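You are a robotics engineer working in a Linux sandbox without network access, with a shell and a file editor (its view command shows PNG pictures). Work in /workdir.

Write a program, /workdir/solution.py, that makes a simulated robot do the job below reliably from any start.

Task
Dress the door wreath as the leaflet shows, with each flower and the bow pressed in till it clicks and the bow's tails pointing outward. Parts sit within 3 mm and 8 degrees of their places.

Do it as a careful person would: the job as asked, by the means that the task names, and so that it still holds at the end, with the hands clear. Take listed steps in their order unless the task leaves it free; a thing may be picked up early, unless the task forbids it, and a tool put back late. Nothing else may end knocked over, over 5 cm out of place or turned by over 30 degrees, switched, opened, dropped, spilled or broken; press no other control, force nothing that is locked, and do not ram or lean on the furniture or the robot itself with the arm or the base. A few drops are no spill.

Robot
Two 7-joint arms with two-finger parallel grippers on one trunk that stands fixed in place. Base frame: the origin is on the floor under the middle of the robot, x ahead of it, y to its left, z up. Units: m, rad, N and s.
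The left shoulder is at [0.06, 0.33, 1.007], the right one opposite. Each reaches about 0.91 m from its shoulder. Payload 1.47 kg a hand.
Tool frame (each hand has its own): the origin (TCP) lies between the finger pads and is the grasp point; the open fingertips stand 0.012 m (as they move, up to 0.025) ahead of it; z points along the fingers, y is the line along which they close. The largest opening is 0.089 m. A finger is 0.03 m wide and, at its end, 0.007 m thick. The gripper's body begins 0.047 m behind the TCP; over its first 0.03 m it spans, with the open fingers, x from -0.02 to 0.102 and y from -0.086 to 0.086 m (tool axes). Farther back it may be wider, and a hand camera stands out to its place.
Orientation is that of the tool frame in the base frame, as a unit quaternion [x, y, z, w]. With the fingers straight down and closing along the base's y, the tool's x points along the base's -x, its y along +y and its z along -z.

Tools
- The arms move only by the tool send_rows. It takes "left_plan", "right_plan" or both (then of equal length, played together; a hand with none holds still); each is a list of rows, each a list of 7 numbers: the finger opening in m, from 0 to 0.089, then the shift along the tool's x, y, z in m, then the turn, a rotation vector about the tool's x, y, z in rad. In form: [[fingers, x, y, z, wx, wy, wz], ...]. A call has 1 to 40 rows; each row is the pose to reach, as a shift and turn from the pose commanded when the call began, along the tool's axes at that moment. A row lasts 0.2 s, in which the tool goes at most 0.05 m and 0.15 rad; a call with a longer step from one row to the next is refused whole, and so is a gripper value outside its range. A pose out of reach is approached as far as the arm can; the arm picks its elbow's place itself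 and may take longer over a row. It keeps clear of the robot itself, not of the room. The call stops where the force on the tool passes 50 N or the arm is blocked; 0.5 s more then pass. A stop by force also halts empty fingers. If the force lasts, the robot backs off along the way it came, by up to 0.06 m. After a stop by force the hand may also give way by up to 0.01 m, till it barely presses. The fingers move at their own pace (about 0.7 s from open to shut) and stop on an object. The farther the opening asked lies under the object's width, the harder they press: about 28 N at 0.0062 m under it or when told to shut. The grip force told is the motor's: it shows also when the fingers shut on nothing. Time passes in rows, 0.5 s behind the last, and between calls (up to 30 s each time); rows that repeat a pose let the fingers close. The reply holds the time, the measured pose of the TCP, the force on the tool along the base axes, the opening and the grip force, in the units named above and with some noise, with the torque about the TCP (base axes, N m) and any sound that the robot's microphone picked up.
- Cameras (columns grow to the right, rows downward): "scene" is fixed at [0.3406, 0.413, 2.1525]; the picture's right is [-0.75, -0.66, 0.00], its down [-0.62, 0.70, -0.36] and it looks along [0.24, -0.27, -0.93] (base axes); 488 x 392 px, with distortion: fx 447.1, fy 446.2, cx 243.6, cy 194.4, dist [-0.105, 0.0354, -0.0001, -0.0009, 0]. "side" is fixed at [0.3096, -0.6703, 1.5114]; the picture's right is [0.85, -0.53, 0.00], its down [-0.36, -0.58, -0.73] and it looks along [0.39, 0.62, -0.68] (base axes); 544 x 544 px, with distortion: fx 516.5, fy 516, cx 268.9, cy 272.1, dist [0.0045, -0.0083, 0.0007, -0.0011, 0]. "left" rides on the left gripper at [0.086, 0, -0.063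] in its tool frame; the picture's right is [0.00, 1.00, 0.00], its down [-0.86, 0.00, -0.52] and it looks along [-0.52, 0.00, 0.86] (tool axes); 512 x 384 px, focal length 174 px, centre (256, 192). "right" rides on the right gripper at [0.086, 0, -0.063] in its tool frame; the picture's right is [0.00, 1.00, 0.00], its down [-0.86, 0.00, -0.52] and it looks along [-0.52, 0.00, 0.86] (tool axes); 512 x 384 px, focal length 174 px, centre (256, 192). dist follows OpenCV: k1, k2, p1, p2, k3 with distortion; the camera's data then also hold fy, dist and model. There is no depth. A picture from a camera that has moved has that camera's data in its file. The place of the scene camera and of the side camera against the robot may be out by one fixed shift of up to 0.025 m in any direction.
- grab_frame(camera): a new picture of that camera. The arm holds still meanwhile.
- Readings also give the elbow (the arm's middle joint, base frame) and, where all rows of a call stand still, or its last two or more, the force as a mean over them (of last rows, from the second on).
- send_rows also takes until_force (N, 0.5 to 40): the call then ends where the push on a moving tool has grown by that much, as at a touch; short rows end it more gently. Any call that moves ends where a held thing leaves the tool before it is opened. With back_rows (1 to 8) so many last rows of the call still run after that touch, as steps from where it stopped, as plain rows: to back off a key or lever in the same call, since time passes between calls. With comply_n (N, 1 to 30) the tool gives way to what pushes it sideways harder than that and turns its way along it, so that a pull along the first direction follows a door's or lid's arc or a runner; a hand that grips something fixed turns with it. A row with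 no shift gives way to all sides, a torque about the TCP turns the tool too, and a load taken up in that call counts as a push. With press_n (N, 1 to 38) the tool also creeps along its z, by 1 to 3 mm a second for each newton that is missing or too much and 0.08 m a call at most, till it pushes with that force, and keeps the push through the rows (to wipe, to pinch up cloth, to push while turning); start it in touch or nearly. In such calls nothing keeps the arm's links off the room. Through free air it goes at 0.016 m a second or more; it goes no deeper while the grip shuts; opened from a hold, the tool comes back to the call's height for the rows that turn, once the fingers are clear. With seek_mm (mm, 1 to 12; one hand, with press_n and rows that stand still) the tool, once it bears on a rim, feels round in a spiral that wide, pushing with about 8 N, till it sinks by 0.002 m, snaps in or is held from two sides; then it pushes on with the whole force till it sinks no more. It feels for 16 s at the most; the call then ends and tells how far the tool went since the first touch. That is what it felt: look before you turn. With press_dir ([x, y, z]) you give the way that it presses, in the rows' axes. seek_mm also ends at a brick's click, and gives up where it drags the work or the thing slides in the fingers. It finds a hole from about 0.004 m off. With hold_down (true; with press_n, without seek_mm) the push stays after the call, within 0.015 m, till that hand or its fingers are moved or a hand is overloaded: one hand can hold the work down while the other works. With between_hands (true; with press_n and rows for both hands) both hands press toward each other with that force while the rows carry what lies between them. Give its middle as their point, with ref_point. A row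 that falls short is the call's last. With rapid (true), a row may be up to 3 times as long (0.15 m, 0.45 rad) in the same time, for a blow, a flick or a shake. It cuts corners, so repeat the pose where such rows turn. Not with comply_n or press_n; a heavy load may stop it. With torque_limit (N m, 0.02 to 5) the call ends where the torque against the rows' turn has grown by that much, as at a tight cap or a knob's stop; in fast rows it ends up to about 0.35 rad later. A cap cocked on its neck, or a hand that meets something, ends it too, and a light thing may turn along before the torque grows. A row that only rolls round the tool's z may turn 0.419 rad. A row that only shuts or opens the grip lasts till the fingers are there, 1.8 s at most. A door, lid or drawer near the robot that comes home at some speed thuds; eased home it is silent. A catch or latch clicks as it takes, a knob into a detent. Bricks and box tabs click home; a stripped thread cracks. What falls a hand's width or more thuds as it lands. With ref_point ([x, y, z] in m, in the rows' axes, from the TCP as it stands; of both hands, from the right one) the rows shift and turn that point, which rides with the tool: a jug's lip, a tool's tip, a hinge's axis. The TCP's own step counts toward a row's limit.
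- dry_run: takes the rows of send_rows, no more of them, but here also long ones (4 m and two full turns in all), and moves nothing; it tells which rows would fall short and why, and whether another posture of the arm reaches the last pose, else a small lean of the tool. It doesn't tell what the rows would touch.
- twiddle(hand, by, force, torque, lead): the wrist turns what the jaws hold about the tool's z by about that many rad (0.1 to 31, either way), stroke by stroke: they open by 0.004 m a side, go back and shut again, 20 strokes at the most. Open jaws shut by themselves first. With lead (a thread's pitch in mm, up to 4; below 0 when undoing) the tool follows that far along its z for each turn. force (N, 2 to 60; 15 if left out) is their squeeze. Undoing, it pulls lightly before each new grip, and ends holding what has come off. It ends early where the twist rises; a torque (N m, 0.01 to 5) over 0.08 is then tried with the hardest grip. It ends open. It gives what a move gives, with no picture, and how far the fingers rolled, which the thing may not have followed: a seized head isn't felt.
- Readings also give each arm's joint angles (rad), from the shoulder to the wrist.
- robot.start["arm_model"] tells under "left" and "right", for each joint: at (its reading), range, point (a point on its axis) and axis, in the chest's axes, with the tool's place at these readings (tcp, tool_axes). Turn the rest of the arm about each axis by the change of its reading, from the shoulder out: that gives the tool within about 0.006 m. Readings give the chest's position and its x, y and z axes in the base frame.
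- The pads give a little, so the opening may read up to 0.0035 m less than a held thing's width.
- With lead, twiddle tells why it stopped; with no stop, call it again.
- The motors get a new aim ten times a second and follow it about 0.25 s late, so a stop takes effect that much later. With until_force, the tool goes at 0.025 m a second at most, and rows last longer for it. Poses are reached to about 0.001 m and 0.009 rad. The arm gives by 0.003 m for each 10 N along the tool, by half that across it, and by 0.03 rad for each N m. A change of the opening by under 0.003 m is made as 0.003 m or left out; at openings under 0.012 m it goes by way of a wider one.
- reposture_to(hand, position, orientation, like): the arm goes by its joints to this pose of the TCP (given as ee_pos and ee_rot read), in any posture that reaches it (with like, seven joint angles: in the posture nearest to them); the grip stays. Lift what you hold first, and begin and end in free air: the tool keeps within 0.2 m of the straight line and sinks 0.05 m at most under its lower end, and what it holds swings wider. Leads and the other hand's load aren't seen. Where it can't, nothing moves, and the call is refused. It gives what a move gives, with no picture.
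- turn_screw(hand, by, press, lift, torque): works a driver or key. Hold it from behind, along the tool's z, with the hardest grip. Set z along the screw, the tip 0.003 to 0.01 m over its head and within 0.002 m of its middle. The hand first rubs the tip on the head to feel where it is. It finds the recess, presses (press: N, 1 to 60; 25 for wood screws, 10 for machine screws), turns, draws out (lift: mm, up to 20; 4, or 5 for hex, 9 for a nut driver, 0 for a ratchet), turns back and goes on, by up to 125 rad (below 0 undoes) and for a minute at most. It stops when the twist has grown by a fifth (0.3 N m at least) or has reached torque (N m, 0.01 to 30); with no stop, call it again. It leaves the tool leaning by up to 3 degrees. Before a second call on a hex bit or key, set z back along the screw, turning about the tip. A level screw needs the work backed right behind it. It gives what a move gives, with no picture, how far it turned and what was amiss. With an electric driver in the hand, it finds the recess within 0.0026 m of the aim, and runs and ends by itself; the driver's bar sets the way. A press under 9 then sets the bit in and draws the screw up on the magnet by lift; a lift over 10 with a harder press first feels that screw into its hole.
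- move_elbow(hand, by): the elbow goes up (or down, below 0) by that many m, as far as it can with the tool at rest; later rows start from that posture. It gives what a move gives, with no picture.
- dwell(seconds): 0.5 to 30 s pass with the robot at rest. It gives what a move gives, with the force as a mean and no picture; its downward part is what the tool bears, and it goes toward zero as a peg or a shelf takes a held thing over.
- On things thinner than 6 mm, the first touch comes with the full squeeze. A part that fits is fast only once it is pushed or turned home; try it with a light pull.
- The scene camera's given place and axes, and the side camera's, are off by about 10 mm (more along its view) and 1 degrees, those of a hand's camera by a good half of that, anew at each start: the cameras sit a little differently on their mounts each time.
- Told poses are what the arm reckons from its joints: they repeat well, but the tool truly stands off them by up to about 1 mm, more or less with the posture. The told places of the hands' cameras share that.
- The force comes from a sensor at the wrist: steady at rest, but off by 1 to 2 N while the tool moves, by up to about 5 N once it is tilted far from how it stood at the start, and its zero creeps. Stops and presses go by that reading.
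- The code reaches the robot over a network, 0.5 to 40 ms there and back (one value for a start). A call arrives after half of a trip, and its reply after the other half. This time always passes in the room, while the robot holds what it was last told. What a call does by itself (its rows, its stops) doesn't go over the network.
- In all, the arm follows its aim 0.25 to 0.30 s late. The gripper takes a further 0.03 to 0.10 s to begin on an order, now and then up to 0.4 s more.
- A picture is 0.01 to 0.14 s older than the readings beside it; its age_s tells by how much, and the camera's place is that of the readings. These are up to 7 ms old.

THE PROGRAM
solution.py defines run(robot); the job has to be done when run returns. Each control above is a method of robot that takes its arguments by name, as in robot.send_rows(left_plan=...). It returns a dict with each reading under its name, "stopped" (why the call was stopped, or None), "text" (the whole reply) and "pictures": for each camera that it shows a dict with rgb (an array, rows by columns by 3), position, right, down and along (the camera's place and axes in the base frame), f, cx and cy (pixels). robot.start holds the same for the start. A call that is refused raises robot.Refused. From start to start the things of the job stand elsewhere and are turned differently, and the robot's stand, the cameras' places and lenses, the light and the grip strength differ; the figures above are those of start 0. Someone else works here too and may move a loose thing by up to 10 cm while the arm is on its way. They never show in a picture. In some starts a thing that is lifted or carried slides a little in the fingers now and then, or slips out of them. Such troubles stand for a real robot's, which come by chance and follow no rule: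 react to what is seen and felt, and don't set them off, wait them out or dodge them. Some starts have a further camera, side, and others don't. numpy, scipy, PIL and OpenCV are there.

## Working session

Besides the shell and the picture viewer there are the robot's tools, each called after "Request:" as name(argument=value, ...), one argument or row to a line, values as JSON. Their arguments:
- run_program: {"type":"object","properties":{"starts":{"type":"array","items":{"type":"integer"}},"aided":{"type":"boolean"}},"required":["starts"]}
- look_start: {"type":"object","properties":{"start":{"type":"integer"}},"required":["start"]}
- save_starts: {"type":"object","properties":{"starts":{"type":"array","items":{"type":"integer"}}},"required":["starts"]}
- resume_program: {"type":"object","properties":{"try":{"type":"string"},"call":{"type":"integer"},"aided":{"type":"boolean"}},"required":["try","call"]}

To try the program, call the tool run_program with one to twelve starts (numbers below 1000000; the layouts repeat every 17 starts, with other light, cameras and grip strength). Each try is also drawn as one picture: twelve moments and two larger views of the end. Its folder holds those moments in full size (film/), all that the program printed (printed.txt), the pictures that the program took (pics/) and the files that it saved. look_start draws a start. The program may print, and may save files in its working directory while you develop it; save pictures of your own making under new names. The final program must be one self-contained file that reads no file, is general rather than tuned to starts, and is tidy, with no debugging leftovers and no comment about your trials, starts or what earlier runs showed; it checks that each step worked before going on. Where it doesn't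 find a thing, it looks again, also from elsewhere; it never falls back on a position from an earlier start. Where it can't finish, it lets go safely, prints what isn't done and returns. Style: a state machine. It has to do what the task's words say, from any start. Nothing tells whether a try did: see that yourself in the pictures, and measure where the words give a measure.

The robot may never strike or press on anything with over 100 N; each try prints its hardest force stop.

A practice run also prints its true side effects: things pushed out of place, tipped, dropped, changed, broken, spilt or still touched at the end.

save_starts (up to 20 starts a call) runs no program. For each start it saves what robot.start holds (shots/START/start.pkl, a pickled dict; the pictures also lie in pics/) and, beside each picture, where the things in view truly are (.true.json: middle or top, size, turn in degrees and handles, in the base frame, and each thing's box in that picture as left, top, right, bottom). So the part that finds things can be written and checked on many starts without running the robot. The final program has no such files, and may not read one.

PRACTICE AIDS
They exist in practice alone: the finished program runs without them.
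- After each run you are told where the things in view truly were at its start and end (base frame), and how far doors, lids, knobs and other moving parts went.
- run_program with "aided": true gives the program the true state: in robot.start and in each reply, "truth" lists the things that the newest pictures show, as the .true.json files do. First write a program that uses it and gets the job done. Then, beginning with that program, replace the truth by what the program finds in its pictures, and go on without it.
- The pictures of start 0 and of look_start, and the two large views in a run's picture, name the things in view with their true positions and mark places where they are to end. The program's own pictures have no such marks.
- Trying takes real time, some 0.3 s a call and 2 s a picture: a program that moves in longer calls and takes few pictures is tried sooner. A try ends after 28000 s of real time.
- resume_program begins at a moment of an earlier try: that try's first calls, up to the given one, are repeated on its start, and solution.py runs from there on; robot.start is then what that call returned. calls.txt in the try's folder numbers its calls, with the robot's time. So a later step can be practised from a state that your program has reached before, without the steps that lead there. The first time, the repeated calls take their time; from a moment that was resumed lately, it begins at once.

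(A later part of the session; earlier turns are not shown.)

```bash
cd /workdir; ls; ls sol dev runs; cat sol/00_head.py sol/10_geometry.py sol/20_arm.py
```

```text
dev
pics
runs
shots
sol
solution.py
start0
summ.py
v
dev:
base.py
cal.pkl
cal0.py
dist.py
e1.py
e2.py
e3.py
e4.py
e5.py
e6.py
fits.pkl
geo.py
kin.py
kin0.py
ld.py
off.py
t_cal.py
t_cal2.py
t_cal3.py
t_fit.py
t_plan.py
t_shape.py
t_show.py
tail_collect.py

runs:
002_start1
003_start0
004_start0
005_start0
006_start0
007_start0
007_start11
007_start16
007_start26
007_start5
007_start7
008_start11
009_start18
010_start18
010_start19
011_start18
011_start20
011_start21
011_start23
011_start24
011_start25
011_start27
011_start31

sol:
00_head.py
10_geometry.py
20_arm.py
30_view.py
40_wreath.py
50_parts.py
60_fit.py
70_plan.py
"""Dress the door wreath as the leaflet shows.

Both hand cameras are first calibrated on the wreath's sockets.  Each part is then found,
picked, measured in the fingers by the other hand's camera, set on its socket, pressed home
and checked.  Poses are 4 x 4 matrices in the base frame; units are m, rad and N.
"""
from dataclasses import dataclass, field
from itertools import product

import cv2
import numpy as np
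from scipy.optimize import least_squares
from scipy.spatial.transform import Rotation

DEBUG = False
rad = np.radians
UP = np.array([0.0, 0.0, 1.0])


class Trouble(Exception):
    """A step did not work out."""


# ---------------------------------------------------------------------------- geometry

def turn(vector):
    return Rotation.from_rotvec(vector).as_matrix()


def turn_vector(matrix):
    return Rotation.from_matrix(matrix).as_rotvec()


def pose(position=(0, 0, 0), rotation=np.eye(3)):
    result = np.eye(4)
    result[:3, :3], result[:3, 3] = rotation, position
    return result


def moved(frame, shift):
    return pose(frame[:3, 3] + shift, frame[:3, :3])


def carry(frame, points):
    return np.asarray(points) @ frame[:3, :3].T + frame[:3, 3]


def unit(vector):
    return vector / np.linalg.norm(vector, axis=-1, keepdims=True)


def heading(angle):
    return np.stack([np.cos(angle), np.sin(angle), np.zeros_like(angle)], -1)


def bearing(vector):
    return np.arctan2(vector[..., 1], vector[..., 0])


def wrapped(angle):
    return (angle + np.pi) % (2 * np.pi) - np.pi


def swing(start, end):
    """The shortest turn, as a vector, that takes one direction to another."""
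    axis = np.cross(start, end)
    size = np.linalg.norm(axis)
    return axis / size * np.arctan2(size, start @ end) if size > 1e-9 else np.zeros(3)


def tilt(frame):
    return np.arccos(np.clip(frame[2, 2], -1, 1))


def attitude(twist, pitch=0.0, roll=0.0):
    """Tool axes: fingers down with the camera toward `twist`, then pitched camera-up."""
    return turn(UP * twist) @ np.diag([1.0, -1.0, -1.0]) @ turn([roll, pitch, 0.0])


def attitude_angles(rotation):
    """The inverse of `attitude`."""
    level = turn(swing(rotation[:, 2], -UP)) @ rotation
    roll, pitch, _ = turn_vector(level.T @ rotation)
    return np.array([bearing(level[:, 0]), pitch, roll])


# ---------------------------------------------------------------------------- arms

OPEN = 0.089
CAMERA_MOUNT = pose([0.086, 0.0, -0.063], turn([0, -rad(31.1), 0]) @ turn([0, 0, rad(90)]))
CAMERA_AIM = unit(np.array([-0.4, 0.0, 0.92]))      # a line of sight that the fingers leave free
ARM_LENGTH, WRIST_TO_TCP, WRIST_OFFSET = 0.6488, 0.2468, 0.076
TWIST_RANGE = rad(145)
TRAVEL_HEIGHT, SWING_HEIGHT = 0.875, 0.95
EASY_POSTURE = np.array([-2.0, 0.8, 2.0, 2.5, -0.8, 0.9, 0.4])      # elbow up and out


def fingertip(gap):
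    """How far the fingertips stand ahead of the TCP at this opening."""
    return np.interp(gap, [0, 0.02, 0.035, 0.045, 0.055, 0.07, OPEN],
                     [0.0244, 0.0252, 0.0245, 0.0234, 0.022, 0.0187, 0.0121])


class Link:
    """The connection to the robot, with its newest readings."""

    def __init__(self, robot):
        self.robot, self.reading = robot, robot.start

    def send(self, **order):
        try:
            self.reading = self.robot.send_rows(**order)
        except self.robot.Refused as refusal:
            raise Trouble(f"a move was refused: {refusal}")
        return self.reading


class Arm:
    def __init__(self, link, side):
        self.link, self.side = link, side
        self.sign = 1 if side == "left" else -1
        self.shoulder = np.array([0.06, 0.33 * self.sign, 1.007])
        self.asked_gap = OPEN
        self.mount = CAMERA_MOUNT
        model = link.robot.start["arm_model"][side]
        self.roll_sign = np.sign(-np.dot(model["axis"][6], model["tool_axes"][2]))

    def read(self, name):
        return self.link.reading[f"{self.side}_{name}"]

    @property
    def pose(self):
        return pose(self.read("ee_pos"), Rotation.from_quat(self.read("ee_rot")).as_matrix())

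    @property
    def gap(self):
        return self.read("finger_gap")

    @property
    def grip_force(self):
        return self.read("grasp_force")

    def azimuth(self, point):
        return bearing(point - self.shoulder)

    def slack(self, position, direction):
        """Spare reach with the TCP at `position` and the fingers along `direction`."""
        span = position - WRIST_TO_TCP * direction - self.shoulder
        along = np.sum(span * direction, -1)
        across = np.linalg.norm(span - along[..., None] * direction, axis=-1)
        return ARM_LENGTH - np.hypot(along, across - WRIST_OFFSET)

    def coordinates(self, frame, wrist_roll=0.0):
        """Position, twist, pitch and roll; the twist lies on the turn that the wrist allows."""
        angles = attitude_angles(frame[:3, :3])
        middle = self.azimuth(frame[:3, 3]) + wrist_roll
        angles[0] = middle + wrapped(angles[0] - middle)
        return np.r_[frame[:3, 3], angles]

    def path(self, stops, step):
        """Poses, one for each row, from the present pose through the stops."""
        here = self.coordinates(self.pose, self.roll_sign * self.read("joint angles")[6])
        poses = []
        for stop in stops:
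            there = self.coordinates(stop)
            change = there - here
            rows = max(np.linalg.norm(change[:3]) / step, np.linalg.norm(change[3:]) / 0.13)
            if rows < 0.03 and stop is not stops[-1]:
                continue
            for share in np.linspace(0, 1, int(rows) + 2)[1:]:
                point = here + share * change
                poses.append(pose(point[:3], attitude(*point[3:])))
            here = there
        return poses

    def rows(self, poses):
        steps = np.linalg.inv(self.pose) @ np.array(poses)
        return [[self.asked_gap, *s[:3, 3].tolist(), *turn_vector(s[:3, :3]).tolist()] for s in steps]

    def send(self, rows, **options):
        return self.link.send(**{f"{self.side}_plan": rows}, **options)

    def can_follow(self, *stops):
        poses = self.path(stops, 0.1)
        kept = np.unique(np.linspace(0, len(poses) - 1, 40).round().astype(int))
        try:
            reply = self.link.robot.dry_run(**{f"{self.side}_plan": self.rows([poses[k] for k in kept])})
        except self.link.robot.Refused:
            return False
        return "every row is in reach" in reply["text"]

    def miss(self, goal):
        """How far the tool is from a pose, with turns counted at a lever of 0.05 m."""
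        error = np.linalg.inv(goal) @ self.pose
        return np.linalg.norm(np.r_[error[:3, 3], 0.05 * turn_vector(error[:3, :3])])

    def move(self, *stops, step=0.04, within=0.003):
        """Go through free air; a stop on the way or a missed goal is a trouble."""
        for _ in range(3):
            poses = self.path(stops, step)
            for first in range(0, len(poses), 20):
                reply = self.send(self.rows(poses[first:first + 20]))
                if reply["stopped"]:
                    raise Trouble(reply["stopped"])
            stops = stops[-1:]
            if self.miss(stops[0]) < within:
                return
        if self.miss(stops[0]) > max(within, 0.0015):
            raise Trouble(f"the {self.side} arm fell short")

    def reposture(self, goal, like=EASY_POSTURE):
        """Go to a pose by the joints, in the posture nearest to `like`; tell whether it went."""
        try:
            self.link.reading = self.link.robot.reposture_to(
                hand=self.side, position=goal[:3, 3].tolist(), like=list(like),
                orientation=Rotation.from_matrix(goal[:3, :3]).as_quat().tolist())
        except self.link.robot.Refused:
            return False
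        return self.miss(goal) < 0.01

    def feel(self, goal, force=2.0, step=0.004):
        """Go straight to a pose until something is touched; tell whether it was."""
        poses = self.path([goal], step)
        return bool(self.send(self.rows(poses[:40]), until_force=force)["stopped"])

    def set_gap(self, gap):
        self.asked_gap = float(np.clip(gap, 0, OPEN))
        return self.send([[self.asked_gap, 0, 0, 0, 0, 0, 0]] * 3)

    def within_reach(self, frame, spare=0.012):
        """The pose, drawn toward the shoulder as far as needed."""
        while self.slack(frame[:3, 3], frame[:3, 2]) < spare:
            frame = moved(frame, -0.005 * heading(self.azimuth(frame[:3, 3])))
        return frame

    def raised(self, frame, height, spare=0.004):
        return self.within_reach(moved(frame, UP * max(0.0, height - frame[2, 3])), spare)

    def travel(self, goal, *ahead, within=0.003):
        """Go to a pose over the things on the table, in a posture that also reaches `ahead`."""
        stops = [self.raised(self.pose, TRAVEL_HEIGHT), self.raised(goal, TRAVEL_HEIGHT), goal]
        if not self.can_follow(*stops, *ahead):
            backed = moved(self.pose, -0.04 * heading(self.azimuth(self.pose[:3, 3])))
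            self.move(self.raised(backed, SWING_HEIGHT, 0.04), within=0.03)
            if not (self.reposture(self.raised(goal, SWING_HEIGHT, 0.02))
                    and self.can_follow(*stops[1:], *ahead)):
                raise Trouble(f"the {self.side} arm cannot reach there")
            stops = stops[1:]
        self.move(*stops, within=within)

    def viewpoint(self, target, distance, rotation, floor):
        """A pose no lower than `floor` from which the hand camera sees the target."""
        position = target - rotation @ (distance * CAMERA_AIM + CAMERA_MOUNT[:3, 3])
        position[2] = max(position[2], floor)
        return self.within_reach(pose(position, rotation))

    def look(self):
        picture = self.link.robot.grab_frame(camera=self.side)["pictures"][self.side]
        return View(picture, self.pose, self.mount, self.gap)
```

```bash
cd /workdir; cat sol/30_view.py sol/40_wreath.py sol/50_parts.py
```

```text
# ---------------------------------------------------------------------------- pictures

# Hue range in degrees, and the saturations between which a pixel fades into the colour.
COLOURS = {
    "green": (72, 150, 0.12, 0.34),
    "red": (-8, 15, 0.12, 0.52),
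    "pink": (-48, -3, 0.10, 0.32),
    "purple": (240, 310, 0.10, 0.32),
    "blue": (203, 238, 0.16, 0.52),
    "yellow": (39, 70, 0.18, 0.66),
    "amber": (36, 56, 0.25, 0.66),
    "brown": (20, 41, 0.14, 0.28),
    "wood": (21, 39, 0.16, 0.38),
    "loop": (-25, 10, 0.06, 0.24),
}


def ramp(value, low, high):
    return np.clip((value - low) / (high - low), 0, 1)


def shade(rgb, colour):
    """How much, from 0 to 1, each pixel has of a colour."""
    hue, saturation, value = cv2.split(cv2.cvtColor(rgb, cv2.COLOR_RGB2HSV))
    if colour == "white":
        return ramp(saturation, 0.35, 0.15) * ramp(value, 0.15, 0.3)
    first, last, faint, full = COLOURS[colour]
    off = np.abs((hue - (first + last) / 2 + 180) % 360 - 180) - (last - first) / 2
    return ramp(off, 3, -3) * ramp(saturation, faint, full) * ramp(saturation * value, 0.02, 0.05)


def blackness(rgb):
    """1 where a picture shows the black fingers, or nothing."""
    brightest = rgb.max(-1)
    return ((brightest < 0.33) & (np.ptp(rgb, axis=-1) < 0.02 + 0.1 * brightest)).astype(np.float32)


def disc(radius):
    return cv2.getStructuringElement(cv2.MORPH_ELLIPSE, (2 * radius + 1,) * 2)


class Chart:
    """A level grid of points round a centre, for looking at a plane from straight above."""

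    def __init__(self, centre, half, cell):
        self.centre, self.cell = np.array(centre, float), cell
        self.half = np.round(np.broadcast_to(half, 2) / cell).astype(int)
        self.points = self.point(np.moveaxis(np.indices(2 * self.half + 1), 0, -1))

    def point(self, index):
        level = (np.asarray(index) - self.half) * self.cell
        return self.centre + np.concatenate([level, np.zeros_like(level[..., :1])], -1)

    def index(self, points):
        return (points[..., :2] - self.centre[:2]) / self.cell + self.half

    def lookup(self, image, points):
        index = np.clip(np.round(self.index(points)).astype(int), 0, 2 * self.half)
        return image[index[..., 0], index[..., 1]]

    def rings(self, image, *bands):
        """For each cell, the weighted sum of the image's means over bands (inner, outer, weight)."""
        size = int(max(outer for _, outer, _ in bands) / self.cell) + 2
        radius = np.hypot(*np.mgrid[-size:size + 1, -size:size + 1]) * self.cell
        kernel = 0
        for inner, outer, weight in bands:
            band = ramp(np.minimum(radius - inner if inner else 1, outer - radius), -self.cell, self.cell)
            kernel = kernel + weight * band / band.sum()
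        return cv2.filter2D(image, -1, kernel.astype(np.float32))


class View:
    """A picture from a hand camera, white-balanced, with the pose that it was taken from."""
    HAND_ROW = 325          # from here down the picture shows only the hand

    def __init__(self, picture, arm):
        told = pose(picture["position"], np.array([picture[k] for k in ("right", "down", "along")]).T)
        self.arm, self.told = arm, told @ np.linalg.inv(CAMERA_MOUNT)
        self.focal, self.middle = picture["f"], np.array([picture["cx"], picture["cy"]], float)
        rgb = cv2.GaussianBlur(picture["rgb"].astype(np.float32), (0, 0), 0.5)
        sample = rgb[:250:3, ::3].reshape(-1, 3)
        bright = sample[sample.min(1) >= np.percentile(sample.min(1), 60)]
        self.rgb = rgb / np.maximum(np.median(bright, axis=0), 1)

    @property
    def tool(self):
        return moved(self.told, self.arm.told_offset)

    @property
    def camera(self):
        return self.tool @ self.arm.mount

    def project(self, points, camera=None):
        local = carry(np.linalg.inv(self.camera if camera is None else camera), points)
        return local[..., :2] / np.maximum(local[..., 2:], 1e-3) * self.focal + self.middle

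    def sample(self, points):
        """The picture's colours at a grid of points; black where it does not show them."""
        pixels = self.project(points).astype(np.float32)
        return cv2.remap(self.rgb[:self.HAND_ROW], pixels[..., 0], pixels[..., 1], cv2.INTER_LINEAR)


# ---------------------------------------------------------------------------- the wreath

SOCKETS = 13                        # counted anticlockwise from the hanging loop
COLLARED = (1, 4, 8, 11)            # these stand higher than the others
SOCKET_STEP = 2 * np.pi / SOCKETS
SOCKET_RISE, COLLAR_RISE = 0.028, 0.004
NOMINAL_TABLE = 0.74


@dataclass
class Wreath:
    """The wreath as one arm sees it.  It can turn round its fixed middle."""
    centre: np.ndarray              # at the height of the socket tops
    angle: float                    # toward the hanging loop
    radius: float = 0.12

    @property
    def table(self):
        return self.centre[2] - SOCKET_RISE

    def outward(self, socket):
        return self.angle + (np.asarray(socket) + 0.5) * SOCKET_STEP

    def top(self, socket):
        rise = COLLAR_RISE * np.isin(socket, COLLARED)
        return self.centre + self.radius * heading(self.outward(socket)) + np.multiply.outer(rise, UP)


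def loop_angle(view, centre):
    """The direction of the hanging loop from the wreath's middle, or None."""
    chart = Chart(centre - 0.012 * UP, 0.21, 0.0015)
    match = chart.rings(shade(view.sample(chart.points), "loop"),
                        (0.008, 0.016, 1.0), (0, 0.005, -1.0), (0.020, 0.027, -1.5))
    angles = rad(np.arange(0.0, 360.0))
    scores = np.max([chart.lookup(match, chart.centre + r * heading(angles))
                     for r in np.arange(0.150, 0.170, 0.002)], axis=0)
    if DEBUG: print('loop',np.round([scores.max(),np.roll(scores,-scores.argmax())[12:-12].max()],2))
    return wrapped(angles[scores.argmax()]) if scores.max() > 0.1 else None


def find_wreath(view):
    """The wreath's rough place from one picture, or None."""
    chart = Chart([0.72, 0.0, NOMINAL_TABLE + 0.02], (0.4, 0.6), 0.003)
    match = chart.rings(shade(view.sample(chart.points), "brown"),
                        (0.098, 0.138, 1.0), (0, 0.07, -1.0), (0.158, 0.17, -0.5))
    if match.max() < 0.5:
        return None
    centre = chart.point(np.unravel_index(match.argmax(), match.shape))
    centre[2] = NOMINAL_TABLE + SOCKET_RISE
    angle = loop_angle(view, centre)
    return None if angle is None else Wreath(centre, angle)


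def socket_match(view, chart):
    """How much each cell looks like the middle of a socket's brass rim."""
    rgb = view.sample(chart.points)
    brass = 0.5 * (rgb[..., 0] + rgb[..., 1]) - 0.7 * rgb[..., 2]
    return chart.rings(brass, (0.0037, 0.0064, 1.0), (0, 0.0034, -0.6), (0.0068, 0.0082, -0.4))


def sight_socket(view, guess, reach):
    """The top of a socket within `reach` of a guess at its height, or None."""
    chart = Chart(guess, reach + 0.009, 0.0004)
    pixel = view.project(guess)
    if np.any(np.abs(pixel - view.middle) > view.middle - 12):
        return None
    match = socket_match(view, chart)
    match[np.linalg.norm(chart.points - guess, axis=-1) > reach + 0.001] = 0
    i, j = np.unravel_index(match.argmax(), match.shape)
    if match[i, j] < 0.09 or np.linalg.norm(chart.points[i, j] - guess) > reach:
        return None
    peak = [(a - c) / (2 * (a - 2 * b + c)) for a, b, c in (match[i - 1:i + 2, j], match[i, j - 1:j + 2])]
    return chart.point(np.array([i, j]) + peak)


def align_sockets(view, wreath, sockets, shift, spin, stretch):
    """The wreath, shifted, turned and scaled within these bounds to lie on the sockets seen."""
    chart = Chart(wreath.centre + 0.001 * UP, 0.16, 0.0006)
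    match = cv2.GaussianBlur(cv2.dilate(np.clip(socket_match(view, chart), 0, 0.25), np.ones((3, 3))), (0, 0), 1.5)
    steps = np.arange(-shift, shift + 1e-6, 0.0015)
    shifts = np.array([(x, y, 0) for x in steps for y in steps])
    best = (-1, wreath)
    for change, scale in product(np.arange(-spin, spin + 1e-6, 0.01), np.arange(-stretch, stretch + 1e-6, 0.01)):
        trial = Wreath(wreath.centre, wreath.angle + change, wreath.radius * (1 + scale))
        scores = chart.lookup(match, trial.top(sockets) + shifts[:, None]).sum(1)
        if scores.max() > best[0]:
            best = (scores.max(), Wreath(wreath.centre + shifts[scores.argmax()], trial.angle, trial.radius))
    return best[1]


def calibrate(arm, views, wreath):
    """Fit the camera's mount and the wreath's place to the sockets in several pictures."""
    def unpack(x):
        return CAMERA_MOUNT @ pose(x[:3], turn(x[3:6])), Wreath(x[6:9], x[9], x[10])

    def errors(x):
        mount, trial = unpack(x)
        expected = np.array([view.project(trial.top(every), view.tool @ mount) for view in views])
        return np.r_[(expected - pixels)[seen].ravel(), x[:3] / 0.04, x[3:6] / 0.05, (x[10] - 0.12) / 0.0005]

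    every = np.arange(SOCKETS)
    arm.mount = CAMERA_MOUNT
    x = np.r_[np.zeros(6), wreath.centre, wreath.angle, wreath.radius]
    guesses = [align_sockets(view, wreath, every, 0.027, 0.1, 0.08) for view in views]
    for reach in (0.004, 0.003, 0.002):
        pixels = np.full((len(views), SOCKETS, 2), np.nan)
        for n, k in product(range(len(views)), every):
            top = sight_socket(views[n], guesses[n].top(k), reach)
            if top is not None:
                pixels[n, k] = views[n].project(top)
        seen = np.isfinite(pixels[..., 0])
        if seen.mean() < 0.4:
            return None
        fit = least_squares(errors, x, loss="cauchy" if reach < 0.004 else "soft_l1", f_scale=0.4, x_scale=0.001)
        x = fit.x
        arm.mount, wreath = unpack(x)
        guesses = [wreath] * len(views)
    misses = np.hypot(*fit.fun[:2 * seen.sum()].reshape(-1, 2).T)
    return wreath if np.sum(misses < 0.7) > 0.4 * seen.size else None


# ---------------------------------------------------------------------------- the parts

@dataclass(eq=False)
class Hold:
    """A way to pinch a part."""
    height: float                   # of the pinch, on the stem's line
    width: float
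    across: np.ndarray = None       # the line that the fingers close along; None: any, square to the stem
    floor: float = None             # the fingertips stay above this height of the part
    depth: float = 0.007            # how far the fingertips best reach past the pinch
    skew: float = rad(12)           # how far the fingers may close off that line
    force: float = 6.5              # the fingers stop closing once they press harder than this


@dataclass(eq=False)
class Kind:
    """A kind of part.  Its frame has the origin at the foot and z up the stem."""
    name: str
    colours: tuple                  # the first is the colour that it is found by
    pieces: list                    # convex pieces: (points, index of the colour or None)
    head: np.ndarray                # the middle of the first colour
    patch: float                    # the radius that this colour covers
    radius: float
    height: float
    holds: list
    lean: float = 0.0               # its tilt when it lies on its side
    round: bool = True              # whether it looks the same when turned about its stem
    seat: float = 0.020             # how far its foot ends below the top of the socket

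    @property
    def points(self):
        return np.concatenate([points for points, _ in self.pieces])


def lathe(*profile):
    """Points on rings, given as (radius, height) in mm."""
    circle = heading(np.arange(20) * np.pi / 10)
    return 0.001 * np.concatenate([r * circle + h * UP for r, h in profile])


def mirrored(points):
    """A piece given in mm, and its mirror image across the part's x axis."""
    return [0.001 * np.array(points) * [1, side, 1] for side in (1, -1)]


STEM, CALYX = lathe((2.2, 0), (2.8, 1), (2.8, 20)), lathe((6, 20), (10.5, 25))


def gerbera(colour):
    petals, core = lathe((11, 25), (26.4, 27.2), (26.4, 28.7), (18, 32)), lathe((6.4, 33.3), (4, 35.3))
    return Kind(f"{colour} gerbera", (colour, "green"), [(STEM, 1), (CALYX, 1), (petals, 0), (core, None)],
                0.029 * UP, 0.025, 0.027, 0.036, [Hold(0.0275, 0.0515)], rad(47))


def rose(colour):
    petals = lathe((9, 24), (14.9, 28.2), (16.2, 33.6), (16.2, 38.9), (13.9, 42.8))
    return Kind(f"{colour} rose", (colour, "green"), [(STEM, 1), (lathe((4.5, 20), (8, 24)), 1), (petals, 0)],
                0.034 * UP, 0.016, 0.018, 0.044, [Hold(0.034, 0.0352, depth=0.009, skew=rad(35))], rad(63))


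def daisy():
    petals, core = lathe((11, 25), (21.5, 26.8), (21.5, 28.3), (15, 31)), lathe((6.6, 33.1), (4, 35.5))
    return Kind("daisy", ("amber", "green"), [(STEM, 1), (CALYX, 1), (petals, None), (core, 0)],
                0.034 * UP, 0.0063, 0.023, 0.036, [Hold(0.0275, 0.0433)], rad(53))


def collar():
    leaf = np.concatenate(mirrored([(10, 2.8, 1.7), (22, 7.6, 3), (31, 8.5, 3), (36, 7.1, 2.5), (39.1, 2, 2.5)]))
    pieces = [(leaf @ turn(UP * k * 2 * np.pi / 7).T, 0) for k in range(7)]
    pieces += [(lathe((9.6, 0), (9.6, 10)), 0), (lathe((6.6, 7.1)), None)]
    return Kind("collar", ("green",), pieces, 0.003 * UP, 0.033, 0.039, 0.010,
                [Hold(0.0085, 0.0215, floor=0.004, depth=0.004, skew=rad(6), force=15)], round=False, seat=0.011)


def bow():
    """The tails point along its x axis."""
    loop = [(x * side, y, z) for side in (1, -1)
            for x, y, z in [(4.3, 6, 26), (4.3, 6, 33), (9, 22, 24.8), (9, 22, 38.5), (12.1, 29.5, 31)]]
    tail = [(5, 0, 24.9), (5, 7.7, 24.9), (31.8, 12.7, 24.2)]
    blue = mirrored(loop) + mirrored(tail + [(37.4, 7.2, 24.2)]) + mirrored(tail + [(32.6, 20.3, 24.2)])
    blue.append(0.001 * np.array(list(product((-6.3, 6.3), (-6, 6), (23, 36.6)))))
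    holds = [Hold(0.031, 0.0595, np.array([0.0, 1, 0]), skew=rad(15)),
             Hold(0.032, 0.015, np.array([1.0, 0, 0]), floor=0.027, depth=0.004, skew=rad(15))]
    return Kind("bow", ("blue", "green"), [(points, 0) for points in blue] + [(STEM, 1)],
                np.array([0.005, 0, 0.029]), 0.03, 0.036, 0.038, holds, rad(33), round=False)


COLLAR, DAISY, BOW = collar(), daisy(), bow()
YELLOW, RED, PINK, PURPLE = gerbera("yellow"), gerbera("red"), rose("pink"), rose("purple")
KINDS = (COLLAR, YELLOW, RED, PINK, PURPLE, DAISY, BOW)

# The leaflet, step by step: what goes on which socket.
LEAFLET = [(COLLAR, 1), (COLLAR, 4), (COLLAR, 11), (COLLAR, 8),
           (YELLOW, 11), (RED, 8), (YELLOW, 1), (RED, 4),
           (PINK, 2), (PURPLE, 5), (PINK, 10), (PURPLE, 7),
           (DAISY, 12), (DAISY, 9), (DAISY, 0), (DAISY, 3),
           (BOW, 6)]
```

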